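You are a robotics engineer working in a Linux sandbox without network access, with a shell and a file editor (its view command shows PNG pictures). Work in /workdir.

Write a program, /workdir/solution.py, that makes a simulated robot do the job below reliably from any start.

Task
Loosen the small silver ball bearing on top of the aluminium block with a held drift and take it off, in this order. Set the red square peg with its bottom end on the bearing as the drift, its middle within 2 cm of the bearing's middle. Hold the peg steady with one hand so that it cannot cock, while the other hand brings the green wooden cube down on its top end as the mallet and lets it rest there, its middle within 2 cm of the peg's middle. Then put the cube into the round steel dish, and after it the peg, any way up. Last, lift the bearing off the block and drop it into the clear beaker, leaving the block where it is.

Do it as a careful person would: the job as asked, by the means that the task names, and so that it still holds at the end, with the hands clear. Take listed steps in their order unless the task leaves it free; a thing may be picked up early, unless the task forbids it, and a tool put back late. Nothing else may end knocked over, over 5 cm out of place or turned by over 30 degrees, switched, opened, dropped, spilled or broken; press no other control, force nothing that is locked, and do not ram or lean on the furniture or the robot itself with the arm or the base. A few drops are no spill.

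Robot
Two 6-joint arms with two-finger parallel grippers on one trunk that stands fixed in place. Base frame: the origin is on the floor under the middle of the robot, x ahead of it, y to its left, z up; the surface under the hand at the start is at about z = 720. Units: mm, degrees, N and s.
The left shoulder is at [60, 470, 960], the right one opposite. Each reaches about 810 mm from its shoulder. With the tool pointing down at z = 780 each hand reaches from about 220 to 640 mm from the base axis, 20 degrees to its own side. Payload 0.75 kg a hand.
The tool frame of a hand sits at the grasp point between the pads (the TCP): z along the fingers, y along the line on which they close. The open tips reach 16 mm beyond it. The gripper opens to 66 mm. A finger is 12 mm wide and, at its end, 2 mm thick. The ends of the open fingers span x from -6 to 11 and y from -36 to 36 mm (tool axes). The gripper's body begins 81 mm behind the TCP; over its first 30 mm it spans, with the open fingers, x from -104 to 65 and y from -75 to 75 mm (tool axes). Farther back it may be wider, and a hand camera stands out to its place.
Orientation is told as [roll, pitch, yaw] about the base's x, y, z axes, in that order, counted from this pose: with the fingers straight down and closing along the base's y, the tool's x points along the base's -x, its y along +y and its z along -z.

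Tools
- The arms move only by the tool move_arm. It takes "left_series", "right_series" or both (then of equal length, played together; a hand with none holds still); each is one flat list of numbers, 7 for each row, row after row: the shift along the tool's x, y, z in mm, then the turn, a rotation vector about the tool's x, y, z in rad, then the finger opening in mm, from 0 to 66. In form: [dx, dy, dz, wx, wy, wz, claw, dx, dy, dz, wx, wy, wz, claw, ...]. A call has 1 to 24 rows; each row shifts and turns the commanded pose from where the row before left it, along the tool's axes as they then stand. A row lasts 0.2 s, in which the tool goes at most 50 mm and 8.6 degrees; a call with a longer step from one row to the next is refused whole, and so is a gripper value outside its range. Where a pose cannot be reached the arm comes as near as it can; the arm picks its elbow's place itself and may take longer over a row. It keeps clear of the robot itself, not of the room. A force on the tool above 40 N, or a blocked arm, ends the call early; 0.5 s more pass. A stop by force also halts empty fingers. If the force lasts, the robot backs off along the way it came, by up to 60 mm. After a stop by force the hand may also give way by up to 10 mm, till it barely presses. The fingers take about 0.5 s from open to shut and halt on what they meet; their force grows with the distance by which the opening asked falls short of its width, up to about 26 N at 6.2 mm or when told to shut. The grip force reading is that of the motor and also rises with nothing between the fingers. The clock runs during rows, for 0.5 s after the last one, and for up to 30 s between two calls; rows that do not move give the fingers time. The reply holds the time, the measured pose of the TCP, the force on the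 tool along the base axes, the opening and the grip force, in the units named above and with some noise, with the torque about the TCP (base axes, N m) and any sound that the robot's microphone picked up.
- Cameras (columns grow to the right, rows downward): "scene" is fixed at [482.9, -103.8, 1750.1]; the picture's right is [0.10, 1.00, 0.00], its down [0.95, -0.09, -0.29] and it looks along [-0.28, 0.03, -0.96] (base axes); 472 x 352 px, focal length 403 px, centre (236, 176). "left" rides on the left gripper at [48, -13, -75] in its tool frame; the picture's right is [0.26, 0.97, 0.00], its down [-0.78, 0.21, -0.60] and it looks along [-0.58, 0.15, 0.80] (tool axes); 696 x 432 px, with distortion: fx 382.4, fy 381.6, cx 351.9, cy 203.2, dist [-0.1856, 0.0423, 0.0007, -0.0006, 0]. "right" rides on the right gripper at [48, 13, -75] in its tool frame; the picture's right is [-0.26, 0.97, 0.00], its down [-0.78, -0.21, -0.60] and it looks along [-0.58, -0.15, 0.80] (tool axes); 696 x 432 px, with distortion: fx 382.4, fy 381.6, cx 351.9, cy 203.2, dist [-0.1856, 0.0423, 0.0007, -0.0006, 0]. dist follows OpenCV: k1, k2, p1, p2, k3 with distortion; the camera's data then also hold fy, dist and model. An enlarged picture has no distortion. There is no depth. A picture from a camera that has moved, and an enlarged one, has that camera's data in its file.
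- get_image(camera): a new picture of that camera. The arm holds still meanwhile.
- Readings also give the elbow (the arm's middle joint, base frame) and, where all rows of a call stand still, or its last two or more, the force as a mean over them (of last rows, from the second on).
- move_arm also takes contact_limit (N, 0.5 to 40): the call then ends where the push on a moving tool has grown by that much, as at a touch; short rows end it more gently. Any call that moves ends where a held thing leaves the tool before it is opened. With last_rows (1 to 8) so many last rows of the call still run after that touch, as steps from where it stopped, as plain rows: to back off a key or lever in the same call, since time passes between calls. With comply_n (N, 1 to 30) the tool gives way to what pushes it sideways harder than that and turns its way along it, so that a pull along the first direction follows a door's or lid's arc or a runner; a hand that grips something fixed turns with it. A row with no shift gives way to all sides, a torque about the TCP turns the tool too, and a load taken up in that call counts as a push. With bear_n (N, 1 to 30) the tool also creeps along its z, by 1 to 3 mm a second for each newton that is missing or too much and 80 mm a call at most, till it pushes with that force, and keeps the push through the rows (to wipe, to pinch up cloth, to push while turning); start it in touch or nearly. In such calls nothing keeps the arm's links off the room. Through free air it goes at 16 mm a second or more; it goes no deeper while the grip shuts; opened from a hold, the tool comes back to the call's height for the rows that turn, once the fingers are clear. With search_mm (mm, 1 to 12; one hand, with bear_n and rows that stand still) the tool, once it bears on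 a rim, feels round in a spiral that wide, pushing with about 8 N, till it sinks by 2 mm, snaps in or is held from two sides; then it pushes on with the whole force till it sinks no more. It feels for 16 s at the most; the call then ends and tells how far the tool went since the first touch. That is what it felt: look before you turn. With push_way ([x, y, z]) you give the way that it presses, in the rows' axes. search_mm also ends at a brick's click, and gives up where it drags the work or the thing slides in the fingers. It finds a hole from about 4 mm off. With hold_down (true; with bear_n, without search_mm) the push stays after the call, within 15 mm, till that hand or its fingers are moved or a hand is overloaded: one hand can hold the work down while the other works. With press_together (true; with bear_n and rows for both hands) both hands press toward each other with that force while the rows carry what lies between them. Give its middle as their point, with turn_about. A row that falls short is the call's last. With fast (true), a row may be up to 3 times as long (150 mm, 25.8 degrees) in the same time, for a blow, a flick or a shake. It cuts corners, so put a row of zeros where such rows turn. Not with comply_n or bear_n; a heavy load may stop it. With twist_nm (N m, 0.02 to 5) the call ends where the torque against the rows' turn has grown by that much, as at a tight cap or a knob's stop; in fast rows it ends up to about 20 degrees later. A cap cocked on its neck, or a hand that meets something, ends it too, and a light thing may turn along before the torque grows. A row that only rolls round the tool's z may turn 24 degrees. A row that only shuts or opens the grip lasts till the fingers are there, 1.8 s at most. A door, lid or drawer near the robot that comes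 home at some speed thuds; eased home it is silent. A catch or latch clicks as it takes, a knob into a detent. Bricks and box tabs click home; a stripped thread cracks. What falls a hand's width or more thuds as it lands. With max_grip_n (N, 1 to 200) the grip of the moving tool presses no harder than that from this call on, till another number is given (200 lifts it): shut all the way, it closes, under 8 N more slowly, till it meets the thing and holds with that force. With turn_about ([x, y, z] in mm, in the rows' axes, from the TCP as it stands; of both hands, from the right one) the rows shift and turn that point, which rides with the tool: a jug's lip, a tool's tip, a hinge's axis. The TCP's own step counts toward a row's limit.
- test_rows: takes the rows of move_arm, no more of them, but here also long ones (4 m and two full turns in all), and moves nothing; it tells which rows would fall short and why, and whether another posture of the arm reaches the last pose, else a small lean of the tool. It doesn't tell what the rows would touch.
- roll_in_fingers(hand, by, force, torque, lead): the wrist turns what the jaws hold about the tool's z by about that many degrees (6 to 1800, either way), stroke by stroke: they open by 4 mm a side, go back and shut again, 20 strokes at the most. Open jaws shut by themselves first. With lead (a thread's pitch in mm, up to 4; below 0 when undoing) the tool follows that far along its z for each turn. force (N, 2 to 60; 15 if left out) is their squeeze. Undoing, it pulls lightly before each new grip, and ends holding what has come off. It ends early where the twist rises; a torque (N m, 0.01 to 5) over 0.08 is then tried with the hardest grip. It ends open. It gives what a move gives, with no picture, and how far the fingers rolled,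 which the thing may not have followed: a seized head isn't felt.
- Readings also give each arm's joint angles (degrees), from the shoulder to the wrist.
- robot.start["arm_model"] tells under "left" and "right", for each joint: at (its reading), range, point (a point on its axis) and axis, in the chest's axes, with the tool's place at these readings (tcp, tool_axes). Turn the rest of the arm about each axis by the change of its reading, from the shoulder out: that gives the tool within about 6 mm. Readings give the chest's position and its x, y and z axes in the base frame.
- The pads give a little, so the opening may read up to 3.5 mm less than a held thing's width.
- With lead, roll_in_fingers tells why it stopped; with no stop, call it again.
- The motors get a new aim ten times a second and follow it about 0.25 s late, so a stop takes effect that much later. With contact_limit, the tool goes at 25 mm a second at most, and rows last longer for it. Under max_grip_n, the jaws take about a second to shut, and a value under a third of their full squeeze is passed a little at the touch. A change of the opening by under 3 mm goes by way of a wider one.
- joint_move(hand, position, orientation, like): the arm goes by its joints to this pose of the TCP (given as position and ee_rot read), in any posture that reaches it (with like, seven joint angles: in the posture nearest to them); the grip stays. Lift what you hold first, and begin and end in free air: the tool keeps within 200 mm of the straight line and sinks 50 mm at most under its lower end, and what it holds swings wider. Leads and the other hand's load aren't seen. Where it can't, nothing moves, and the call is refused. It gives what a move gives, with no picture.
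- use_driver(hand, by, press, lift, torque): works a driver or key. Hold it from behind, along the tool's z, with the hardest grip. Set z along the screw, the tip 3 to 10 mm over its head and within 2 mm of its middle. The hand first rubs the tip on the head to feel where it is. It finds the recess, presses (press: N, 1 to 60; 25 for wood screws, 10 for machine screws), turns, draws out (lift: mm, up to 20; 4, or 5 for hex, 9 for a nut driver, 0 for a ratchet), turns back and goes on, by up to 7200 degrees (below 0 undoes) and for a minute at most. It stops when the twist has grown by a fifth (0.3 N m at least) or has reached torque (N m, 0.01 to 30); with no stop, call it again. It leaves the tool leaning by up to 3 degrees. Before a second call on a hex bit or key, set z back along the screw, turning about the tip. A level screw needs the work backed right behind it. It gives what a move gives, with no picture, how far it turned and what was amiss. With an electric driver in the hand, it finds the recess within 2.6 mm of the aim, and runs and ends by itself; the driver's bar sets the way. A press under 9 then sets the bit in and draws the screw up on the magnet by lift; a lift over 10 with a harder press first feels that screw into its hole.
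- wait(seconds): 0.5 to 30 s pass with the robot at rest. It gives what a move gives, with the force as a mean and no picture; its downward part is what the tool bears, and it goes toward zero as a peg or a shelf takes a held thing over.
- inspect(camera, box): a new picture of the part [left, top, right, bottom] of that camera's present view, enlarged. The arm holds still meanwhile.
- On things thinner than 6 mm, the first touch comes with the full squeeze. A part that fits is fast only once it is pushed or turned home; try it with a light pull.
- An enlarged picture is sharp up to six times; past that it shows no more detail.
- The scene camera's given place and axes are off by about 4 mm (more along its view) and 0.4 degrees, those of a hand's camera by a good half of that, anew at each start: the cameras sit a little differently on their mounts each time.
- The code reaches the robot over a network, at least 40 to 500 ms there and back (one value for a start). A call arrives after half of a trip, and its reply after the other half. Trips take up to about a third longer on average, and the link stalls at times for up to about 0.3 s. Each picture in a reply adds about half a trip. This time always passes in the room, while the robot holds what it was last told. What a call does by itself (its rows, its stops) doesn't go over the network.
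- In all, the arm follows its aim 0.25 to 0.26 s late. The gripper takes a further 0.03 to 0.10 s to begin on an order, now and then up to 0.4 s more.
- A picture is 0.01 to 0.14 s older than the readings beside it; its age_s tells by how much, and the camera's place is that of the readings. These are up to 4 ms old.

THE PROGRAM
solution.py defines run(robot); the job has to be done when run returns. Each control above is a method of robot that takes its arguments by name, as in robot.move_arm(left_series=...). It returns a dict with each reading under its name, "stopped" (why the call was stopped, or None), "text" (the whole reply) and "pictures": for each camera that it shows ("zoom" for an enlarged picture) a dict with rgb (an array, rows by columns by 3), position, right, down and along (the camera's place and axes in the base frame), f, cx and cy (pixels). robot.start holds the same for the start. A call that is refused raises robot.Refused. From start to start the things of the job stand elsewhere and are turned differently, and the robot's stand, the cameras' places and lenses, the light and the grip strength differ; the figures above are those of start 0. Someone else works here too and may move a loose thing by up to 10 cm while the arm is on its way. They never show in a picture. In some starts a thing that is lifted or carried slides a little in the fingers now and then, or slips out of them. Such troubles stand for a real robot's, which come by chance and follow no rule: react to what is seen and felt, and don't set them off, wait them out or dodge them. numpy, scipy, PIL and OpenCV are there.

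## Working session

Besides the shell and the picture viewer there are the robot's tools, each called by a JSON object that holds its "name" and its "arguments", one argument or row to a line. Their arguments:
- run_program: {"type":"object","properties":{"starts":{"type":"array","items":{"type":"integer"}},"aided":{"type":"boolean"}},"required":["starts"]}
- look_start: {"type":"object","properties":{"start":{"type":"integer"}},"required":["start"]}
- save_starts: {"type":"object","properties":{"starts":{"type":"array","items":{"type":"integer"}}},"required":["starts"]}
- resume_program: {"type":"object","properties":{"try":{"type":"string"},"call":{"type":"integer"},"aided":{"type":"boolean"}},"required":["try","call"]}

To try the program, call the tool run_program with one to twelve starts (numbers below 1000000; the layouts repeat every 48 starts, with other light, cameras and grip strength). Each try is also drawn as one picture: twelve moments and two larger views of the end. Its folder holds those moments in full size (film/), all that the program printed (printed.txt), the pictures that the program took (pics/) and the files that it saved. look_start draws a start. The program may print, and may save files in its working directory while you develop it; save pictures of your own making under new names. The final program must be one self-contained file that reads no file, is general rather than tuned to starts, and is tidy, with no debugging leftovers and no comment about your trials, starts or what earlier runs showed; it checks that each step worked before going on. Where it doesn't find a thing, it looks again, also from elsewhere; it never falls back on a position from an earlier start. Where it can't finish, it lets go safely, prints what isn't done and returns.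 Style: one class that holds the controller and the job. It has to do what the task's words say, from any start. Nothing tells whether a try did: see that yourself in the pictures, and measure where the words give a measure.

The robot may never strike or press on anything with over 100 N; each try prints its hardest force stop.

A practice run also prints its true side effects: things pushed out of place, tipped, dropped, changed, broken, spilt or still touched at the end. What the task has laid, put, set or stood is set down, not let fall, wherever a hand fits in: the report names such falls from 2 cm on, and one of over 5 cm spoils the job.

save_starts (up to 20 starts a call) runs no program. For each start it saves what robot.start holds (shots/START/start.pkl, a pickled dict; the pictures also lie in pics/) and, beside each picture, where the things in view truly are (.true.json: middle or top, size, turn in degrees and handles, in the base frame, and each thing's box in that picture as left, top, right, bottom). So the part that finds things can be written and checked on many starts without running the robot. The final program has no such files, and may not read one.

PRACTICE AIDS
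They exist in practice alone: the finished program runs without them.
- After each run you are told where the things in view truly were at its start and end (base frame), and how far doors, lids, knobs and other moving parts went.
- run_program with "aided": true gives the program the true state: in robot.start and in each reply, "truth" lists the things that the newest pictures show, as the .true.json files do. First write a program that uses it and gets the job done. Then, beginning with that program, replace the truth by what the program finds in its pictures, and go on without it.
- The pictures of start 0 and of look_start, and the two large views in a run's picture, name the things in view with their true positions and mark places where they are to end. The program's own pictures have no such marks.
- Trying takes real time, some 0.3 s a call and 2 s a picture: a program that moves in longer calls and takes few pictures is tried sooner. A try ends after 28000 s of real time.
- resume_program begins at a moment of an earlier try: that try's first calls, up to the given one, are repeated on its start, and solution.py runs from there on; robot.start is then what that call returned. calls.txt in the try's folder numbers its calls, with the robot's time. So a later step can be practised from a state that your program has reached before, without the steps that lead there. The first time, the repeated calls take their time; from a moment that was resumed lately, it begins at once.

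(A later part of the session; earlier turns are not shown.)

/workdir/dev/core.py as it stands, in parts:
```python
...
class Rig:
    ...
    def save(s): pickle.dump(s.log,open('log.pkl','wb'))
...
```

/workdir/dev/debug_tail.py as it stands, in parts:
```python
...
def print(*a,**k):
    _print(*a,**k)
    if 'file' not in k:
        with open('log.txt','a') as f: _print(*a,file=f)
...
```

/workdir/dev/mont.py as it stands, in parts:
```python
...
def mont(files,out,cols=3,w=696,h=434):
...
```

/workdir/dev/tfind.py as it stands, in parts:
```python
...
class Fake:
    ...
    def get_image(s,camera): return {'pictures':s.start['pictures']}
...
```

{"name": "run_program", "arguments": {
  "starts": [38441,38442,38443,38444,38445,38446,38447,38448,38449,38450,38451,38452]
}}

```text
start 38441: the program ran to its end; ended at 561 s after 281 calls; force stops 0; side effects: none; picture: runs/052_start38441/film.png
truly, at the start (base frame, mm): square peg middle [526.0, -68.0, 757.0], turned 96.0 degrees; ball bearing middle [470.0, -100.0, 769.0], turned -90.0 degrees; wooden cube middle [555.0, -235.0, 740.0], turned 24.0 degrees; steel parts dish middle [307.0, -249.0, 741.0], turned -89.0 degrees; lab beaker middle [385.0, 116.0, 767.0], turned -45.0 degrees; aluminium block middle [470.0, -100.0, 743.0], turned -90.0 degrees
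truly, at the end (base frame, mm): square peg middle [284.0, -236.0, 771.0], turned 150.0 degrees; ball bearing middle [386.0, 114.0, 727.0], turned -126.0 degrees; wooden cube middle [327.0, -260.0, 754.0], turned 60.0 degrees; steel parts dish middle [307.0, -249.0, 741.0], turned -89.0 degrees; lab beaker middle [385.0, 116.0, 767.0], turned -45.0 degrees; log book middle [508.0, 760.0, 1060.0], turned -88.0 degrees; computer tower middle [510.0, 762.0, 888.0], turned -90.0 degrees; video lead middle [666.0, 408.0, 755.0]
Setback: the cube has been moved.
The cube has slid to the fingertips; taking it anew.
The job is done.

start 38442: the program ran to its end; ended at 388 s after 197 calls; force stops 0; side effects: none; picture: runs/052_start38442/film.png
truly, at the start (base frame, mm): square peg middle [478.0, 94.0, 757.0], turned -113.0 degrees; ball bearing middle [420.0, -50.0, 769.0], turned -90.0 degrees; wooden cube middle [486.0, -177.0, 740.0], turned -83.0 degrees; steel parts dish middle [287.0, -85.0, 741.0], turned 16.0 degrees; lab beaker middle [250.0, 202.0, 767.0], turned 2.0 degrees; aluminium block middle [420.0, -50.0, 743.0], turned -90.0 degrees; keyboard middle [700.0, 190.0, 733.0], turned -87.0 degrees; video lead middle [616.0, 457.0, 755.0]
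truly, at the end (base frame, mm): square peg middle [267.0, -97.0, 771.0], turned -150.0 degrees; ball bearing middle [251.0, 202.0, 727.0], turned -90.0 degrees; wooden cube middle [310.0, -72.0, 754.0], turned -150.0 degrees; steel parts dish middle [287.0, -85.0, 741.0], turned 16.0 degrees; lab beaker middle [250.0, 202.0, 767.0], turned 2.0 degrees; log book middle [458.0, 810.0, 1060.0], turned -88.0 degrees; video lead middle [616.0, 457.0, 755.0]; computer tower middle [460.0, 812.0, 888.0], turned -90.0 degrees
The job is done.

start 38443: the program ran to its end; ended at 366 s after 193 calls; force stops 0; side effects: none; picture: runs/052_start38443/film.png
truly, at the start (base frame, mm): square peg middle [359.0, 67.0, 757.0], turned 19.0 degrees; ball bearing middle [470.0, 0.0, 769.0], turned -90.0 degrees; wooden cube middle [547.0, -241.0, 740.0], turned -131.0 degrees; steel parts dish middle [307.0, -285.0, 741.0], turned 100.0 degrees; lab beaker middle [352.0, 194.0, 767.0], turned 1.0 degrees; aluminium block middle [470.0, 0.0, 743.0], turned -90.0 degrees
truly, at the end (base frame, mm): square peg middle [319.0, -306.0, 771.0], turned 30.0 degrees; ball bearing middle [352.0, 195.0, 727.0], turned -85.0 degrees; wooden cube middle [295.0, -262.0, 754.0], turned 30.0 degrees; steel parts dish middle [307.0, -285.0, 741.0], turned 100.0 degrees; lab beaker middle [352.0, 194.0, 767.0], turned 1.0 degrees; log book middle [508.0, 860.0, 1060.0], turned -88.0 degrees; video lead middle [666.0, 508.0, 755.0]
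The job is done.

start 38444: the program ran to its end; ended at 413 s after 214 calls; force stops 0; side effects: none; picture: runs/052_start38444/film.png
truly, at the start (base frame, mm): square peg middle [444.0, 194.0, 757.0], turned 126.0 degrees; ball bearing middle [470.0, 0.0, 769.0], turned -90.0 degrees; wooden cube middle [519.0, -190.0, 740.0], turned 9.0 degrees; steel parts dish middle [323.0, -240.0, 741.0], turned 143.0 degrees; lab beaker middle [391.0, 106.0, 767.0], turned 119.0 degrees; aluminium block middle [470.0, 0.0, 743.0], turned -90.0 degrees
truly, at the end (base frame, mm): square peg middle [336.0, -262.0, 771.0], turned -150.0 degrees; ball bearing middle [388.0, 108.0, 727.0], turned -141.0 degrees; wooden cube middle [313.0, -219.0, 754.0], turned 30.0 degrees; steel parts dish middle [323.0, -240.0, 741.0], turned 143.0 degrees; lab beaker middle [391.0, 106.0, 767.0], turned 119.0 degrees; log book middle [508.0, 860.0, 1060.0], turned -88.0 degrees; video lead middle [666.0, 507.0, 755.0]
The job is done.

start 38445: the program ran to its end; ended at 370 s after 192 calls; force stops 0; side effects: none; picture: runs/052_start38445/film.png
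truly, at the start (base frame, mm): square peg middle [335.0, 37.0, 757.0], turned -7.0 degrees; ball bearing middle [420.0, -50.0, 769.0], turned -90.0 degrees; wooden cube middle [477.0, -150.0, 740.0], turned -24.0 degrees; steel parts dish middle [317.0, -251.0, 741.0], turned -15.0 degrees; lab beaker middle [341.0, 166.0, 767.0], turned 131.0 degrees; aluminium block middle [420.0, -50.0, 743.0], turned -90.0 degrees
truly, at the end (base frame, mm): square peg middle [341.0, -263.0, 771.0], turned 59.0 degrees; ball bearing middle [338.0, 170.0, 727.0], turned -106.0 degrees; wooden cube middle [296.0, -237.0, 754.0], turned 60.0 degrees; steel parts dish middle [317.0, -251.0, 741.0], turned -15.0 degrees; lab beaker middle [341.0, 166.0, 767.0], turned 131.0 degrees; log book middle [458.0, 810.0, 1060.0], turned -88.0 degrees; video lead middle [616.0, 457.0, 755.0]; computer tower middle [460.0, 812.0, 888.0], turned -90.0 degrees
The job is done.

start 38446: the program ran to its end; ended at 376 s after 201 calls; force stops 0; side effects: none; picture: runs/052_start38446/film.png
truly, at the start (base frame, mm): square peg middle [422.0, 124.0, 757.0], turned 67.0 degrees; ball bearing middle [420.0, -50.0, 769.0], turned -90.0 degrees; wooden cube middle [505.0, -358.0, 740.0], turned -41.0 degrees; steel parts dish middle [278.0, -139.0, 741.0], turned 107.0 degrees; lab beaker middle [258.0, 162.0, 767.0], turned -48.0 degrees; aluminium block middle [420.0, -50.0, 743.0], turned -90.0 degrees
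truly, at the end (base frame, mm): square peg middle [292.0, -162.0, 771.0], turned 120.0 degrees; ball bearing middle [266.0, 147.0, 727.0], turned -92.0 degrees; wooden cube middle [266.0, -118.0, 754.0], turned 30.0 degrees; steel parts dish middle [278.0, -139.0, 741.0], turned 107.0 degrees; lab beaker middle [258.0, 162.0, 767.0], turned -48.0 degrees; log book middle [458.0, 810.0, 1060.0], turned -88.0 degrees; video lead middle [616.0, 458.0, 755.0]; computer tower middle [460.0, 812.0, 888.0], turned -90.0 degrees
The job is done.

start 38447: the program ran to its end; ended at 434 s after 233 calls; force stops 0; side effects: none; picture: runs/052_start38447/film.png
truly, at the start (base frame, mm): square peg middle [475.0, -32.0, 757.0], turned 23.0 degrees; ball bearing middle [420.0, -50.0, 769.0], turned -90.0 degrees; wooden cube middle [468.0, -180.0, 740.0], turned 54.0 degrees; steel parts dish middle [276.0, -177.0, 741.0], turned 38.0 degrees; lab beaker middle [295.0, 160.0, 767.0], turned -39.0 degrees; aluminium block middle [420.0, -50.0, 743.0], turned -90.0 degrees
truly, at the end (base frame, mm): square peg middle [256.0, -163.0, 771.0], turned 58.0 degrees; ball bearing middle [297.0, 157.0, 727.0], turned -90.0 degrees; wooden cube middle [300.0, -188.0, 754.0], turned -121.0 degrees; steel parts dish middle [276.0, -177.0, 741.0], turned 39.0 degrees; lab beaker middle [295.0, 160.0, 767.0], turned -39.0 degrees; log book middle [458.0, 810.0, 1060.0], turned -88.0 degrees; video lead middle [616.0, 457.0, 755.0]; computer tower middle [460.0, 812.0, 888.0], turned -90.0 degrees
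Setback: the right arm was stopped (stopped in row 11 (right hand): the held thing left the tool; the commanded pose is now the measured one).
The job is done.

start 38448: the program ran to its end; ended at 939 s after 391 calls; force stops 0; side effects: none; picture: runs/052_start38448/film.png
truly, at the start (base frame, mm): square peg middle [329.0, 151.0, 757.0], turned -165.0 degrees; ball bearing middle [420.0, -100.0, 769.0], turned -90.0 degrees; wooden cube middle [492.0, -194.0, 740.0], turned -63.0 degrees; steel parts dish middle [346.0, -297.0, 741.0], turned -156.0 degrees; lab beaker middle [265.0, -49.0, 767.0], turned -141.0 degrees; aluminium block middle [420.0, -100.0, 743.0], turned -90.0 degrees
truly, at the end (base frame, mm): square peg middle [325.0, -284.0, 771.0], turned -29.0 degrees; ball bearing middle [261.0, -64.0, 727.0], turned 62.0 degrees; wooden cube middle [366.0, -306.0, 754.0], turned 60.0 degrees; steel parts dish middle [346.0, -297.0, 741.0], turned -156.0 degrees; lab beaker middle [265.0, -49.0, 767.0], turned -141.0 degrees; log book middle [458.0, 760.0, 1060.0], turned -88.0 degrees; computer tower middle [460.0, 762.0, 888.0], turned -90.0 degrees; video lead middle [616.0, 407.0, 755.0]
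Setback: the right arm was stopped (stopped in row 6 (right hand): the held thing left the tool; the commanded pose is now the measured one).
Setback: the right hand met nothing to rest on.
Setback: the right hand met nothing to rest on.
The job is done.

start 38449: the program ran to its end; ended at 426 s after 214 calls; force stops 0; side effects: none; picture: runs/052_start38449/film.png
truly, at the start (base frame, mm): square peg middle [529.0, 158.0, 757.0], turned -51.0 degrees; ball bearing middle [470.0, 0.0, 769.0], turned -90.0 degrees; wooden cube middle [573.0, -292.0, 740.0], turned 77.0 degrees; steel parts dish middle [308.0, -146.0, 741.0], turned -101.0 degrees; lab beaker middle [349.0, 30.0, 767.0], turned -145.0 degrees; aluminium block middle [470.0, 0.0, 743.0], turned -90.0 degrees
truly, at the end (base frame, mm): square peg middle [322.0, -166.0, 771.0], turned -149.0 degrees; ball bearing middle [351.0, 27.0, 727.0], turned -90.0 degrees; wooden cube middle [295.0, -123.0, 754.0], turned 120.0 degrees; steel parts dish middle [308.0, -146.0, 741.0], turned -101.0 degrees; lab beaker middle [349.0, 30.0, 767.0], turned -145.0 degrees; log book middle [508.0, 860.0, 1060.0], turned -88.0 degrees; video lead middle [666.0, 507.0, 755.0]
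The job is done.

start 38450: the program ran to its end; ended at 393 s after 209 calls; force stops 0; side effects: none; picture: runs/052_start38450/film.png
truly, at the start (base frame, mm): square peg middle [363.0, 132.0, 757.0], turned 96.0 degrees; ball bearing middle [420.0, -50.0, 769.0], turned -90.0 degrees; wooden cube middle [484.0, -209.0, 740.0], turned -62.0 degrees; steel parts dish middle [276.0, -253.0, 741.0], turned -17.0 degrees; lab beaker middle [246.0, 59.0, 767.0], turned -18.0 degrees; aluminium block middle [420.0, -50.0, 743.0], turned -90.0 degrees
truly, at the end (base frame, mm): square peg middle [263.0, -229.0, 771.0], turned -150.0 degrees; ball bearing middle [247.0, 59.0, 727.0], turned -86.0 degrees; wooden cube middle [288.0, -272.0, 754.0], turned 30.0 degrees; steel parts dish middle [276.0, -253.0, 741.0], turned -17.0 degrees; lab beaker middle [246.0, 59.0, 767.0], turned -18.0 degrees; log book middle [458.0, 810.0, 1060.0], turned -88.0 degrees; video lead middle [616.0, 457.0, 755.0]; computer tower middle [460.0, 812.0, 888.0], turned -90.0 degrees
The job is done.

start 38451: the program ran to its end; ended at 399 s after 200 calls; force stops 0; side effects: none; picture: runs/052_start38451/film.png
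truly, at the start (base frame, mm): square peg middle [394.0, -60.0, 757.0], turned -44.0 degrees; ball bearing middle [470.0, -100.0, 769.0], turned -90.0 degrees; wooden cube middle [500.0, -338.0, 740.0], turned -133.0 degrees; steel parts dish middle [353.0, -372.0, 741.0], turned 140.0 degrees; lab beaker middle [288.0, -47.0, 767.0], turned -69.0 degrees; aluminium block middle [470.0, -100.0, 743.0], turned -90.0 degrees
truly, at the end (base frame, mm): square peg middle [342.0, -350.0, 771.0], turned -60.0 degrees; ball bearing middle [294.0, -43.0, 727.0], turned -91.0 degrees; wooden cube middle [367.0, -392.0, 754.0], turned -60.0 degrees; steel parts dish middle [353.0, -372.0, 741.0], turned 140.0 degrees; lab beaker middle [288.0, -47.0, 767.0], turned -69.0 degrees; log book middle [508.0, 760.0, 1060.0], turned -88.0 degrees; computer tower middle [510.0, 762.0, 888.0], turned -90.0 degrees; video lead middle [666.0, 407.0, 755.0]
The job is done.

start 38452: the program ran to its end; ended at 409 s after 206 calls; force stops 0; side effects: none; picture: runs/052_start38452/film.png
truly, at the start (base frame, mm): square peg middle [466.0, 81.0, 757.0], turned -43.0 degrees; ball bearing middle [420.0, -50.0, 769.0], turned -90.0 degrees; wooden cube middle [474.0, -332.0, 740.0], turned -23.0 degrees; steel parts dish middle [296.0, -232.0, 741.0], turned -105.0 degrees; lab beaker middle [283.0, 204.0, 767.0], turned -114.0 degrees; aluminium block middle [420.0, -50.0, 743.0], turned -90.0 degrees
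truly, at the end (base frame, mm): square peg middle [274.0, -218.0, 771.0], turned 59.0 degrees; ball bearing middle [279.0, 207.0, 727.0], turned -90.0 degrees; wooden cube middle [315.0, -243.0, 754.0], turned 60.0 degrees; steel parts dish middle [296.0, -232.0, 741.0], turned -105.0 degrees; lab beaker middle [283.0, 204.0, 767.0], turned -114.0 degrees; log book middle [458.0, 810.0, 1060.0], turned -88.0 degrees; video lead middle [616.0, 457.0, 755.0]; computer tower middle [460.0, 812.0, 888.0], turned -90.0 degrees
The job is done.
```

{"name": "run_program", "arguments": {
  "starts": [43205,43206,43207,43208,43209,43210,43211,43212,43213,43214,43215,43216]
}}

```text
start 43205: the program ran to its end; ended at 589 s after 286 calls; force stops 0; side effects: none; picture: runs/053_start43205/film.png
truly, at the start (base frame, mm): square peg middle [310.0, 21.0, 757.0], turned -155.0 degrees; ball bearing middle [420.0, -50.0, 769.0], turned -90.0 degrees; wooden cube middle [401.0, -190.0, 740.0], turned 83.0 degrees; steel parts dish middle [271.0, -101.0, 741.0], turned 3.0 degrees; lab beaker middle [410.0, 180.0, 767.0], turned -134.0 degrees; aluminium block middle [420.0, -50.0, 743.0], turned -90.0 degrees; computer mouse middle [720.0, -140.0, 739.0], turned -98.0 degrees
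truly, at the end (base frame, mm): square peg middle [298.0, -89.0, 771.0], turned 165.0 degrees; ball bearing middle [407.0, 170.0, 727.0], turned -92.0 degrees; wooden cube middle [248.0, -97.0, 754.0], turned 129.0 degrees; steel parts dish middle [271.0, -101.0, 741.0], turned 3.0 degrees; lab beaker middle [410.0, 180.0, 767.0], turned -134.0 degrees; log book middle [458.0, 810.0, 1060.0], turned -88.0 degrees; video lead middle [616.0, 458.0, 755.0]; computer tower middle [460.0, 812.0, 888.0], turned -90.0 degrees
Setback: the right arm was stopped (stopped in row 12 (right hand): the held thing left the tool; the commanded pose is now the measured one).
Setback: the right arm was stopped (stopped in row 13 (right hand): the held thing left the tool; the commanded pose is now the measured one).
The job is done.

start 43206: the program ran to its end; ended at 439 s after 198 calls; force stops 0; side effects: none; picture: runs/053_start43206/film.png
truly, at the start (base frame, mm): square peg middle [463.0, 65.0, 757.0], turned 77.0 degrees; ball bearing middle [420.0, 0.0, 769.0], turned -90.0 degrees; wooden cube middle [435.0, -226.0, 740.0], turned 140.0 degrees; steel parts dish middle [286.0, -146.0, 741.0], turned -146.0 degrees; lab beaker middle [342.0, 237.0, 767.0], turned -155.0 degrees; aluminium block middle [420.0, 0.0, 743.0], turned -90.0 degrees
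truly, at the end (base frame, mm): square peg middle [310.0, -158.0, 771.0], turned 150.0 degrees; ball bearing middle [340.0, 232.0, 727.0], turned -92.0 degrees; wooden cube middle [267.0, -135.0, 754.0], turned -30.0 degrees; steel parts dish middle [286.0, -146.0, 741.0], turned -146.0 degrees; lab beaker middle [342.0, 237.0, 767.0], turned -155.0 degrees; video lead middle [616.0, 507.0, 755.0]; log book middle [458.0, 860.0, 1060.0], turned -88.0 degrees
The job is done.

start 43207: the program ran to its end; ended at 467 s after 230 calls; force stops 0; side effects: none; picture: runs/053_start43207/film.png
truly, at the start (base frame, mm): square peg middle [495.0, 132.0, 757.0], turned 99.0 degrees; ball bearing middle [370.0, -50.0, 769.0], turned -90.0 degrees; wooden cube middle [452.0, -83.0, 740.0], turned 49.0 degrees; steel parts dish middle [331.0, -254.0, 741.0], turned -40.0 degrees; lab beaker middle [216.0, 125.0, 767.0], turned 75.0 degrees; aluminium block middle [370.0, -50.0, 743.0], turned -90.0 degrees
truly, at the end (base frame, mm): square peg middle [310.0, -242.0, 771.0], turned -121.0 degrees; ball bearing middle [217.0, 126.0, 727.0], turned -78.0 degrees; wooden cube middle [351.0, -265.0, 754.0], turned -30.0 degrees; steel parts dish middle [331.0, -254.0, 741.0], turned -40.0 degrees; lab beaker middle [216.0, 125.0, 767.0], turned 75.0 degrees; log book middle [408.0, 810.0, 1060.0], turned -88.0 degrees; video lead middle [566.0, 458.0, 755.0]; computer tower middle [410.0, 812.0, 888.0], turned -90.0 degrees
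Setback: the right camera does not see the cube in its place.
The job is done.

start 43208: the program ran to its end; ended at 385 s after 202 calls; force stops 0; side effects: none; picture: runs/053_start43208/film.png
truly, at the start (base frame, mm): square peg middle [417.0, 28.0, 757.0], turned -51.0 degrees; ball bearing middle [370.0, -50.0, 769.0], turned -90.0 degrees; wooden cube middle [499.0, -169.0, 740.0], turned -87.0 degrees; steel parts dish middle [286.0, -264.0, 741.0], turned 94.0 degrees; lab beaker middle [391.0, 145.0, 767.0], turned -63.0 degrees; aluminium block middle [370.0, -50.0, 743.0], turned -90.0 degrees; keyboard middle [650.0, 190.0, 733.0], turned -87.0 degrees
truly, at the end (base frame, mm): square peg middle [308.0, -277.0, 771.0], turned 60.0 degrees; ball bearing middle [391.0, 144.0, 727.0], turned -90.0 degrees; wooden cube middle [267.0, -250.0, 754.0], turned -30.0 degrees; steel parts dish middle [286.0, -264.0, 741.0], turned 94.0 degrees; lab beaker middle [391.0, 145.0, 767.0], turned -63.0 degrees; log book middle [408.0, 810.0, 1060.0], turned -88.0 degrees; video lead middle [566.0, 457.0, 755.0]; computer tower middle [410.0, 812.0, 888.0], turned -90.0 degrees
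The job is done.

start 43209: the program ran to its end; ended at 429 s after 214 calls; force stops 0; side effects: none; picture: runs/053_start43209/film.png
truly, at the start (base frame, mm): square peg middle [493.0, 209.0, 757.0], turned 29.0 degrees; ball bearing middle [420.0, -50.0, 769.0], turned -90.0 degrees; wooden cube middle [479.0, -346.0, 740.0], turned -108.0 degrees; steel parts dish middle [260.0, -84.0, 741.0], turned 95.0 degrees; lab beaker middle [341.0, 96.0, 767.0], turned 86.0 degrees; aluminium block middle [420.0, -50.0, 743.0], turned -90.0 degrees
truly, at the end (base frame, mm): square peg middle [261.0, -57.0, 771.0], turned 0.0 degrees; ball bearing middle [340.0, 102.0, 727.0], turned -90.0 degrees; wooden cube middle [260.0, -108.0, 754.0], turned -90.0 degrees; steel parts dish middle [260.0, -84.0, 741.0], turned 95.0 degrees; lab beaker middle [341.0, 96.0, 767.0], turned 86.0 degrees; log book middle [458.0, 810.0, 1060.0], turned -88.0 degrees; video lead middle [616.0, 458.0, 755.0]; computer tower middle [460.0, 812.0, 888.0], turned -90.0 degrees
The job is done.

start 43210: the program ran to its end; ended at 415 s after 219 calls; force stops 0; side effects: none; picture: runs/053_start43210/film.png
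truly, at the start (base frame, mm): square peg middle [513.0, 36.0, 757.0], turned 16.0 degrees; ball bearing middle [470.0, -50.0, 769.0], turned -90.0 degrees; wooden cube middle [484.0, -297.0, 740.0], turned 59.0 degrees; steel parts dish middle [308.0, -103.0, 741.0], turned -113.0 degrees; lab beaker middle [276.0, 154.0, 767.0], turned -65.0 degrees; aluminium block middle [470.0, -50.0, 743.0], turned -90.0 degrees
truly, at the end (base frame, mm): square peg middle [335.0, -103.0, 771.0], turned 0.0 degrees; ball bearing middle [275.0, 152.0, 727.0], turned -109.0 degrees; wooden cube middle [285.0, -102.0, 754.0], turned 0.0 degrees; steel parts dish middle [308.0, -103.0, 741.0], turned -113.0 degrees; lab beaker middle [276.0, 154.0, 767.0], turned -65.0 degrees; log book middle [508.0, 810.0, 1060.0], turned -88.0 degrees; computer tower middle [510.0, 812.0, 888.0], turned -90.0 degrees; video lead middle [666.0, 457.0, 755.0]
Setback: the cube has been moved.
The job is done.

start 43211: the simulator could not run this start; take another

start 43212: the program ran to its end; ended at 381 s after 207 calls; force stops 0; side effects: none; picture: runs/053_start43212/film.png
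truly, at the start (base frame, mm): square peg middle [436.0, 161.0, 757.0], turned -42.0 degrees; ball bearing middle [420.0, -50.0, 769.0], turned -90.0 degrees; wooden cube middle [445.0, -196.0, 740.0], turned 46.0 degrees; steel parts dish middle [295.0, -171.0, 741.0], turned -82.0 degrees; lab beaker middle [306.0, 46.0, 767.0], turned 141.0 degrees; aluminium block middle [420.0, -50.0, 743.0], turned -90.0 degrees
truly, at the end (base frame, mm): square peg middle [318.0, -183.0, 771.0], turned 60.0 degrees; ball bearing middle [306.0, 48.0, 727.0], turned -86.0 degrees; wooden cube middle [275.0, -157.0, 754.0], turned 151.0 degrees; steel parts dish middle [295.0, -171.0, 741.0], turned -82.0 degrees; lab beaker middle [306.0, 46.0, 767.0], turned 141.0 degrees; log book middle [458.0, 810.0, 1060.0], turned -88.0 degrees; video lead middle [616.0, 458.0, 755.0]; computer tower middle [460.0, 812.0, 888.0], turned -90.0 degrees
The job is done.

start 43213: the program ran to its end; ended at 413 s after 202 calls; force stops 0; side effects: none; picture: runs/053_start43213/film.png
truly, at the start (base frame, mm): square peg middle [454.0, 120.0, 757.0], turned 125.0 degrees; ball bearing middle [470.0, 0.0, 769.0], turned -90.0 degrees; wooden cube middle [493.0, -191.0, 740.0], turned -123.0 degrees; steel parts dish middle [304.0, -217.0, 741.0], turned 133.0 degrees; lab beaker middle [310.0, 132.0, 767.0], turned 165.0 degrees; aluminium block middle [470.0, 0.0, 743.0], turned -90.0 degrees
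truly, at the end (base frame, mm): square peg middle [318.0, -239.0, 771.0], turned 120.0 degrees; ball bearing middle [310.0, 129.0, 727.0], turned -85.0 degrees; wooden cube middle [294.0, -194.0, 754.0], turned 30.0 degrees; steel parts dish middle [304.0, -217.0, 741.0], turned 133.0 degrees; lab beaker middle [310.0, 132.0, 767.0], turned 165.0 degrees; log book middle [508.0, 860.0, 1060.0], turned -88.0 degrees; video lead middle [666.0, 508.0, 755.0]
The job is done.

start 43214: the program ran to its end; ended at 408 s after 210 calls; force stops 0; side effects: none; picture: runs/053_start43214/film.png
truly, at the start (base frame, mm): square peg middle [339.0, 140.0, 757.0], turned 151.0 degrees; ball bearing middle [470.0, 0.0, 769.0], turned -90.0 degrees; wooden cube middle [496.0, -194.0, 740.0], turned 166.0 degrees; steel parts dish middle [301.0, -45.0, 741.0], turned -174.0 degrees; lab beaker middle [308.0, 249.0, 767.0], turned 28.0 degrees; aluminium block middle [470.0, 0.0, 743.0], turned -90.0 degrees
truly, at the end (base frame, mm): square peg middle [277.0, -42.0, 771.0], turned -180.0 degrees; ball bearing middle [309.0, 251.0, 727.0], turned -90.0 degrees; wooden cube middle [327.0, -45.0, 754.0], turned 90.0 degrees; steel parts dish middle [301.0, -45.0, 741.0], turned -174.0 degrees; lab beaker middle [308.0, 249.0, 767.0], turned 28.0 degrees; log book middle [508.0, 860.0, 1060.0], turned -88.0 degrees; video lead middle [666.0, 507.0, 755.0]
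The job is done.

start 43215: the program ran to its end; ended at 443 s after 219 calls; force stops 0; side effects: none; picture: runs/053_start43215/film.png
truly, at the start (base frame, mm): square peg middle [342.0, -3.0, 757.0], turned 151.0 degrees; ball bearing middle [420.0, -50.0, 769.0], turned -90.0 degrees; wooden cube middle [424.0, -145.0, 740.0], turned -176.0 degrees; steel parts dish middle [295.0, -263.0, 741.0], turned 81.0 degrees; lab beaker middle [417.0, 150.0, 767.0], turned -158.0 degrees; aluminium block middle [420.0, -50.0, 743.0], turned -90.0 degrees
truly, at the end (base frame, mm): square peg middle [317.0, -277.0, 771.0], turned -121.0 degrees; ball bearing middle [419.0, 141.0, 727.0], turned -90.0 degrees; wooden cube middle [274.0, -250.0, 754.0], turned -120.0 degrees; steel parts dish middle [295.0, -263.0, 741.0], turned 81.0 degrees; lab beaker middle [417.0, 150.0, 767.0], turned -158.0 degrees; log book middle [458.0, 810.0, 1060.0], turned -88.0 degrees; video lead middle [616.0, 457.0, 755.0]; computer tower middle [460.0, 812.0, 888.0], turned -90.0 degrees
The job is done.

start 43216: the program ran to its end; ended at 416 s after 211 calls; force stops 0; side effects: none; picture: runs/053_start43216/film.png
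truly, at the start (base frame, mm): square peg middle [461.0, 189.0, 757.0], turned -127.0 degrees; ball bearing middle [420.0, 0.0, 769.0], turned -90.0 degrees; wooden cube middle [342.0, -149.0, 740.0], turned 157.0 degrees; steel parts dish middle [271.0, -278.0, 741.0], turned 90.0 degrees; lab beaker middle [318.0, 202.0, 767.0], turned -101.0 degrees; aluminium block middle [420.0, 0.0, 743.0], turned -90.0 degrees
truly, at the end (base frame, mm): square peg middle [296.0, -277.0, 771.0], turned 90.0 degrees; ball bearing middle [316.0, 213.0, 727.0], turned -111.0 degrees; wooden cube middle [248.0, -275.0, 754.0], turned -180.0 degrees; steel parts dish middle [271.0, -278.0, 741.0], turned 90.0 degrees; lab beaker middle [318.0, 202.0, 767.0], turned -101.0 degrees; video lead middle [616.0, 508.0, 755.0]; log book middle [458.0, 860.0, 1060.0], turned -88.0 degrees
The job is done.
```

```bash
cd /workdir; ls runs | grep 053; ls runs/053_start43211 2>/dev/null; for s in 052_start38447 052_start38448 053_start43205; do echo $s; grep -n "wait\|joint_move" runs/$s/calls.txt | cut -d: -f2 | tr '\n' ';'; echo; done; cat dev/mont.py; cat dev/probe_state.py
```

```text
053_start43205
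053_start43206
053_start43207
053_start43208
053_start43209
053_start43210
053_start43212
053_start43213
053_start43214
053_start43215
053_start43216
052_start38447
1 2.5 s joint_move;2 5.1 s joint_move;77 143.9 s joint_move;78 145.5 s wait;120 217.0 s wait;
052_start38448
1 2.6 s joint_move;2 5.4 s joint_move;94 194.4 s wait;151 322.3 s joint_move;152 324.1 s wait;220 497.8 s wait;294 710.7 s wait;
053_start43205
1 2.6 s joint_move;2 5.0 s joint_move;81 154.9 s joint_move;82 156.6 s wait;125 240.7 s wait;189 379.1 s joint_move;190 380.9 s wait;
import sys
from PIL import Image, ImageDraw
def mont(files,out,cols=3,w=696,h=434):
    rows=(len(files)+cols-1)//cols
    W=Image.new('RGB',(w*cols,h*rows))
    for i,f in enumerate(files):
        im=Image.open(f) if isinstance(f,str) else Image.fromarray(f)
        k=min(w/im.width,h/im.height); im=im.resize((int(im.width*k),int(im.height*k)),Image.LANCZOS)
        if isinstance(f,str): ImageDraw.Draw(im).text((3,3),'/'.join(f.split('/')[-3::2]),fill=(255,255,0))
        W.paste(im,(w*(i%cols),h*(i//cols)))
    W.save(out)
if __name__=='__main__':
    cols=int(sys.argv[1]); k=float(sys.argv[2])
    mont(sys.argv[3:],'/workdir/dev/m.png',cols,int(696*k),int(434*k))
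def run(robot):
    t = {}
    for c in ('scene', 'left', 'right'):
        r = robot.get_image(camera=c)
        t.update({x['name'].split()[-1]: x for x in r.get('truth', [])})
    for n in ('bearing', 'peg', 'cube'):
        print(n, *(t[n][k] for k in ('centre', 'tilt', 'foot_top_z')) if n in t else '?', end='; ')
    print('widths', r['left_gripper_width'], r['right_gripper_width'])
```

View /workdir/runs/052_start38448/film.png

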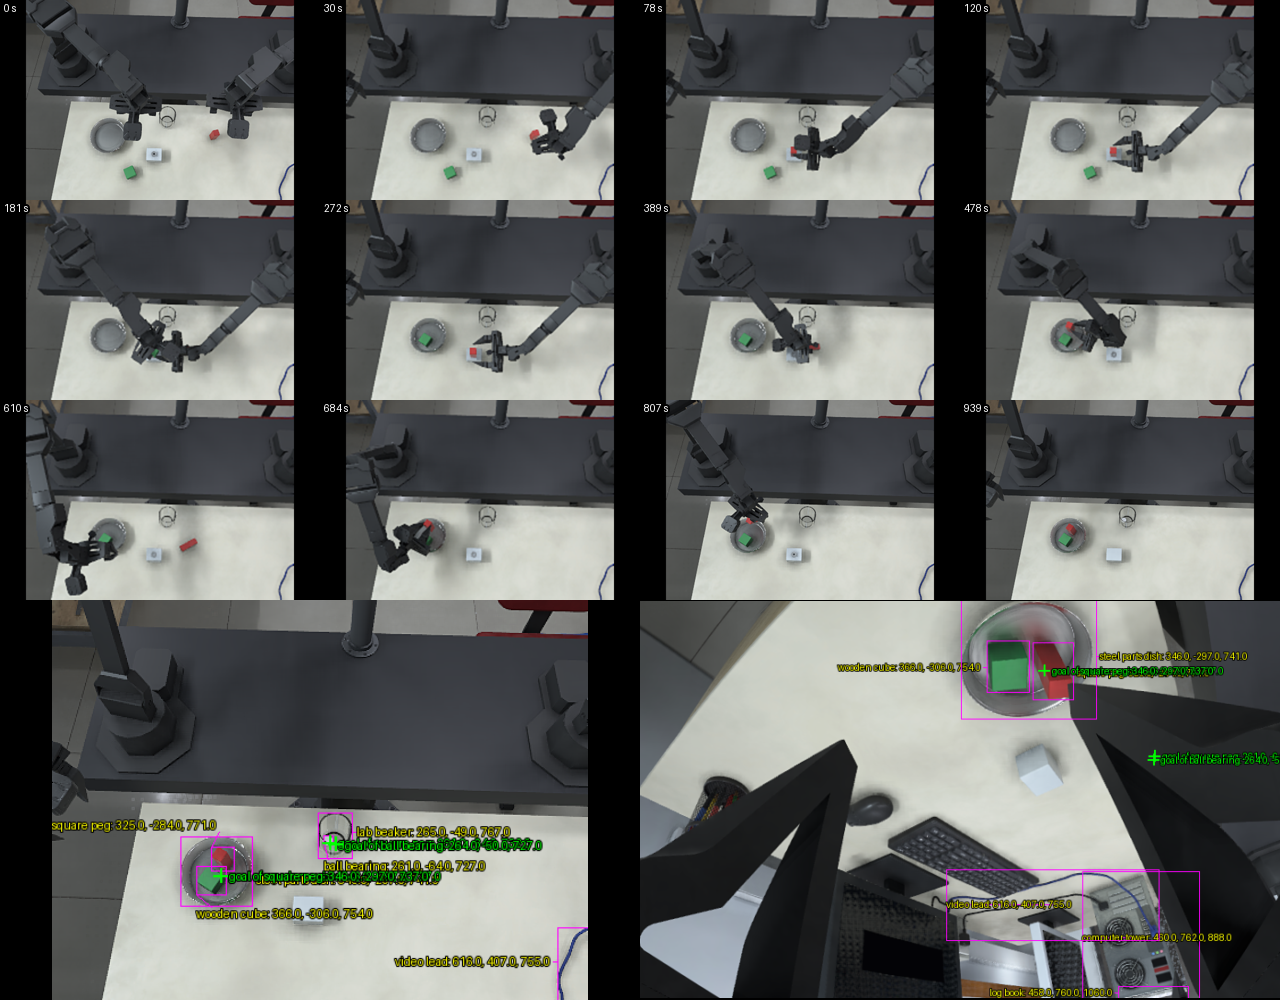

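```bash
cd /workdir; cat > dev/around.py <<'E'
import sys,glob,os,cv2
from mont import mont
d=sys.argv[1]; calls=[l.split() for l in open(d+'/calls.txt')]
pics=sorted(p for p in glob.glob(d+'/pics/*.png') if not os.path.basename(p).startswith('000'))
shots=[int(c[0]) for c in calls if c[3] in('get_image','inspect')]
assert len(shots)==len(pics)
ims=[]; kinds=sys.argv[2].split(',')
for r in sys.argv[3:]:
    a,b=map(int,r.split('-'))
    for n,p in zip(shots,pics):
        if a<=n<=b and any(k in os.path.basename(p) for k in kinds):
            im=cv2.resize(cv2.imread(p)[...,::-1].copy(),(696,432)); cv2.putText(im,f'{n} {os.path.basename(p)[4]}',(5,40),0,1.3,(255,0,0),3); ims.append(im)
mont(ims,'/workdir/dev/m.png',5,384,239); print(len(ims))
E
python3 dev/around.py runs/052_start38448 right,left 135-152 175-230 255-300; awk '$1>=140&&$1<=152 || $1>=196 && $1<=228 {printf "%s %s %s; ",$1,$2,$4}' runs/052_start38448/calls.txt
```

```text
24
140 302.1 move_arm; 141 302.4 get_image; 142 306.2 move_arm; 143 306.5 get_image; 144 308.8 move_arm; 145 310.8 move_arm; 146 311.1 get_image; 147 314.4 move_arm; 148 317.9 move_arm; 149 318.2 get_image; 150 321.3 move_arm; 151 322.3 joint_move; 152 324.1 wait; 196 417.8 move_arm; 197 424.1 move_arm; 198 429.7 move_arm; 199 435.3 move_arm; 200 440.9 move_arm; 201 443.4 move_arm; 202 443.8 get_image; 203 448.0 move_arm; 204 454.0 move_arm; 205 459.6 move_arm; 206 465.2 move_arm; 207 470.8 move_arm; 208 472.6 move_arm; 209 472.9 get_image; 210 475.8 move_arm; 211 478.2 move_arm; 212 480.4 move_arm; 213 482.6 move_arm; 214 485.0 move_arm; 215 487.2 move_arm; 216 489.4 move_arm; 217 491.6 move_arm; 218 493.8 move_arm; 219 496.0 move_arm; 220 497.8 wait; 221 501.3 move_arm; 222 509.7 move_arm; 223 515.5 move_arm; 224 521.1 move_arm; 225 526.7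 move_arm; 226 528.9 move_arm; 227 529.2 get_image; 228 536.0 move_arm; 
```

View /workdir/dev/m.png

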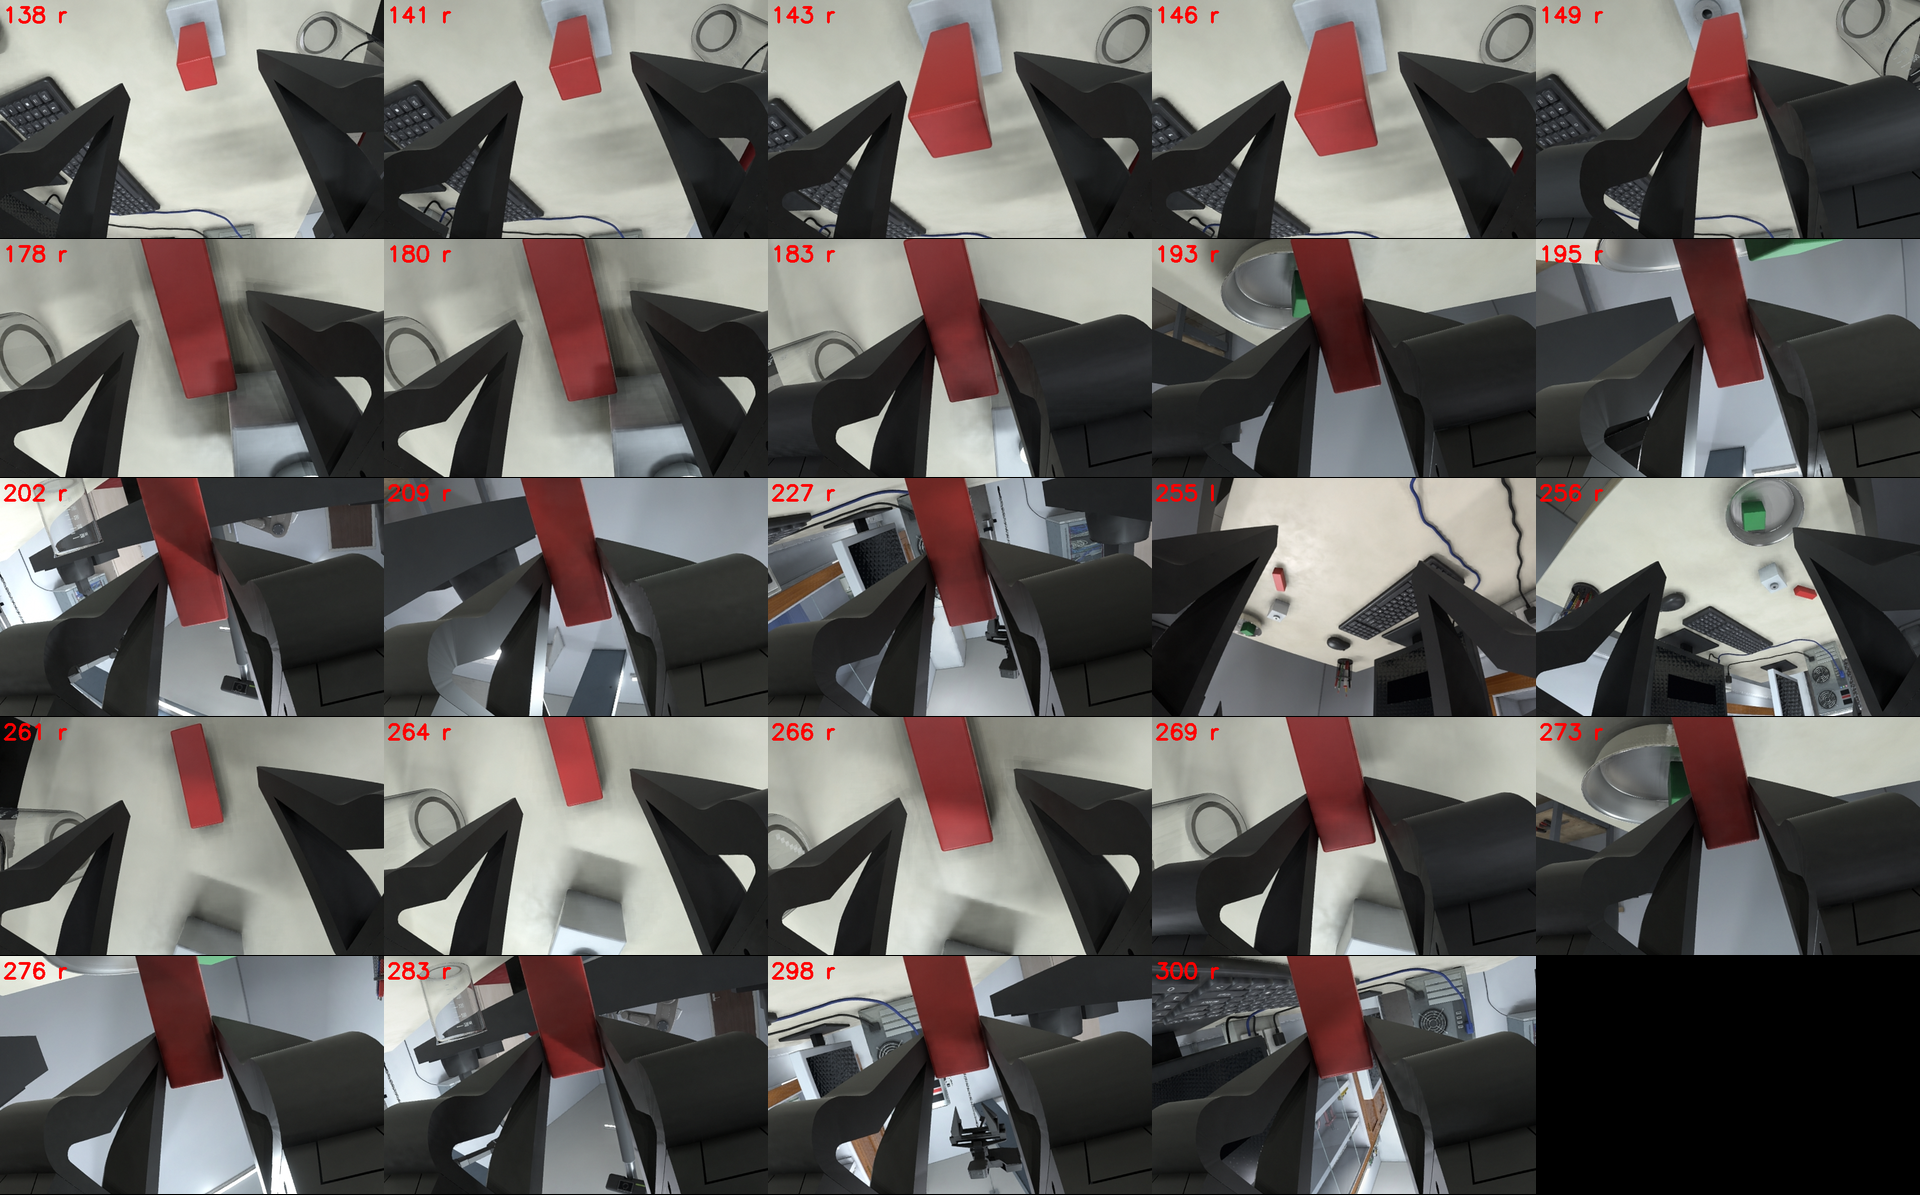

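```bash
cd /workdir; cat > dev/probe_state.py <<'E'
def run(robot):
    t = {}
    print({k: robot.start[k] for k in ('left_position', 'left_ee_rot', 'right_position', 'right_ee_rot', 'right_joint angles', 'right_ft_force') if k in robot.start})
    for c in ('scene', 'left', 'right'):
        r = robot.get_image(camera=c)
        t.update({x['name'].split()[-1]: x for x in r.get('truth', [])})
    for n in ('bearing', 'peg', 'cube'):
        print(n, *(t[n].get(k) for k in ('centre', 'tilt', 'foot_top_z')) if n in t else '?', end='; ')
E
cp dev/probe_state.py solution.py; python3 dev/around.py runs/052_start38447 right 66-100; cp dev/m.png dev/m0.png; python3 dev/around.py runs/053_start43205 right 70-100 176-215; python3 -c "
from PIL import Image
a=Image.open('dev/m0.png');b=Image.open('dev/m.png');c=Image.new('RGB',(a.width,a.height+b.height));c.paste(a,(0,0));c.paste(b,(0,a.height));c.save('dev/m.png')"
```

```text
9
12
```

View /workdir/dev/m.png

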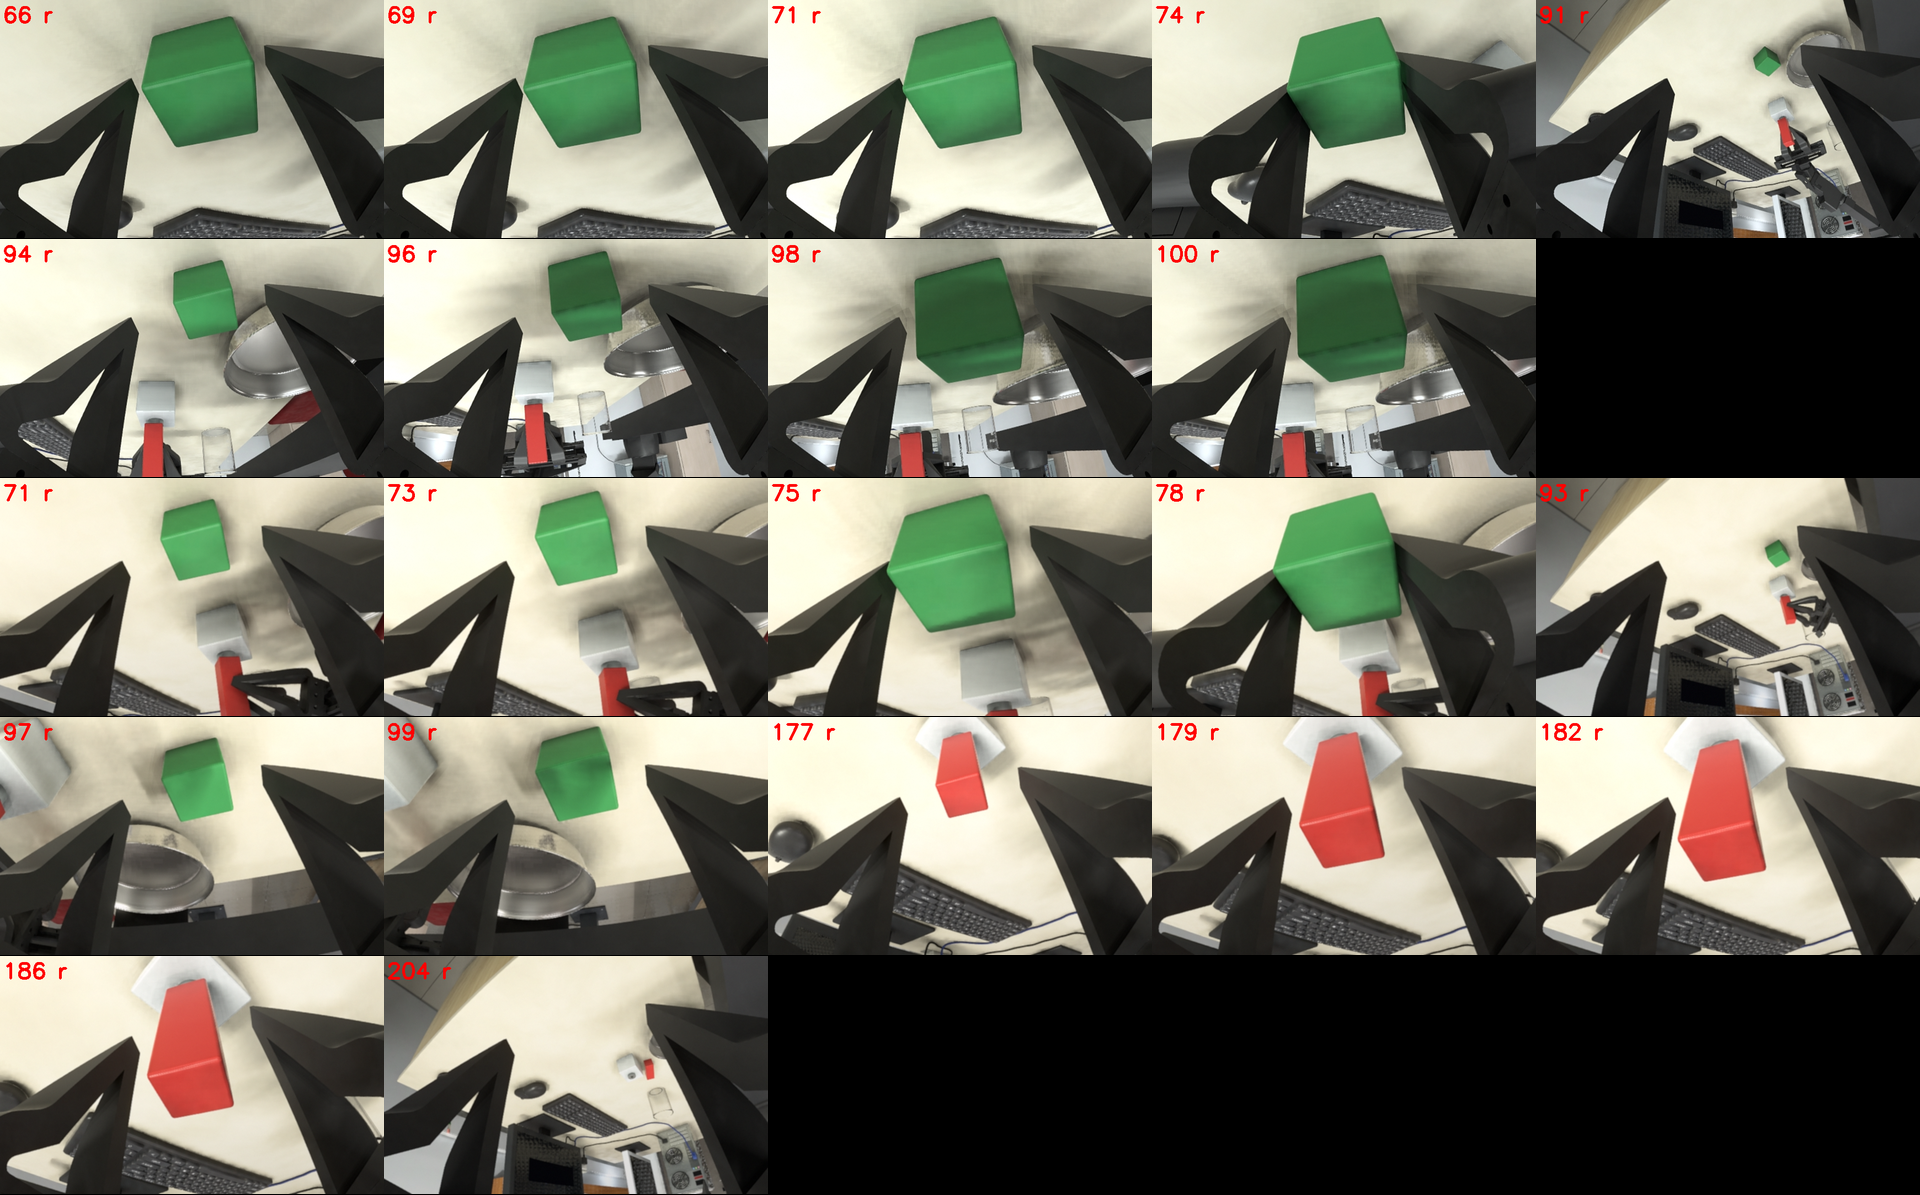

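{"name": "resume_program", "arguments": {
  "try": "052_start38448",
  "call": 219,
  "aided": true
}}

```text
start 38448: the program ran to its end; ended at 499 s after 3 calls; force stops 0; side effects: none; picture: runs/054_start38448/film.png
truly, at the start (base frame, mm): square peg middle [329.0, 151.0, 757.0], turned -165.0 degrees; ball bearing middle [420.0, -100.0, 769.0], turned -90.0 degrees; wooden cube middle [492.0, -194.0, 740.0], turned -63.0 degrees; steel parts dish middle [346.0, -297.0, 741.0], turned -156.0 degrees; lab beaker middle [265.0, -49.0, 767.0], turned -141.0 degrees; aluminium block middle [420.0, -100.0, 743.0], turned -90.0 degrees
truly, at the end (base frame, mm): square peg middle [410.0, 12.0, 732.0], turned 62.0 degrees; ball bearing middle [422.0, -101.0, 769.0], turned -90.0 degrees; wooden cube middle [366.0, -307.0, 754.0], turned 60.0 degrees; steel parts dish middle [346.0, -297.0, 741.0], turned -156.0 degrees; lab beaker middle [265.0, -49.0, 767.0], turned -141.0 degrees; aluminium block middle [420.0, -100.0, 743.0], turned -90.0 degrees; computer tower middle [460.0, 762.0, 888.0], turned -90.0 degrees; computer mouse middle [720.0, -190.0, 739.0], turned -98.0 degrees; video lead middle [616.0, 407.0, 755.0]
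{'left_position': [333.1, 467.8, 1041.3], 'left_ee_rot': [-1.7, -16.3, -65.9], 'right_position': [325.6, -258.7, 783.0], 'right_ee_rot': [6.1, -74.6, -107.7], 'right_joint angles': [52.8, 61.6, 0.0, 74.0, -27.6, 114.7, 162.0], 'right_ft_force': [6.6, 7.9, -5.3]}
bearing [422.0, -101.0, 769.0] 0 [766.0, 773.0]; peg [410.0, 12.0, 732.0] 90 [720.0, 744.0]; cube [366.0, -307.0, 754.0] 0 [734.0, 774.0];
```

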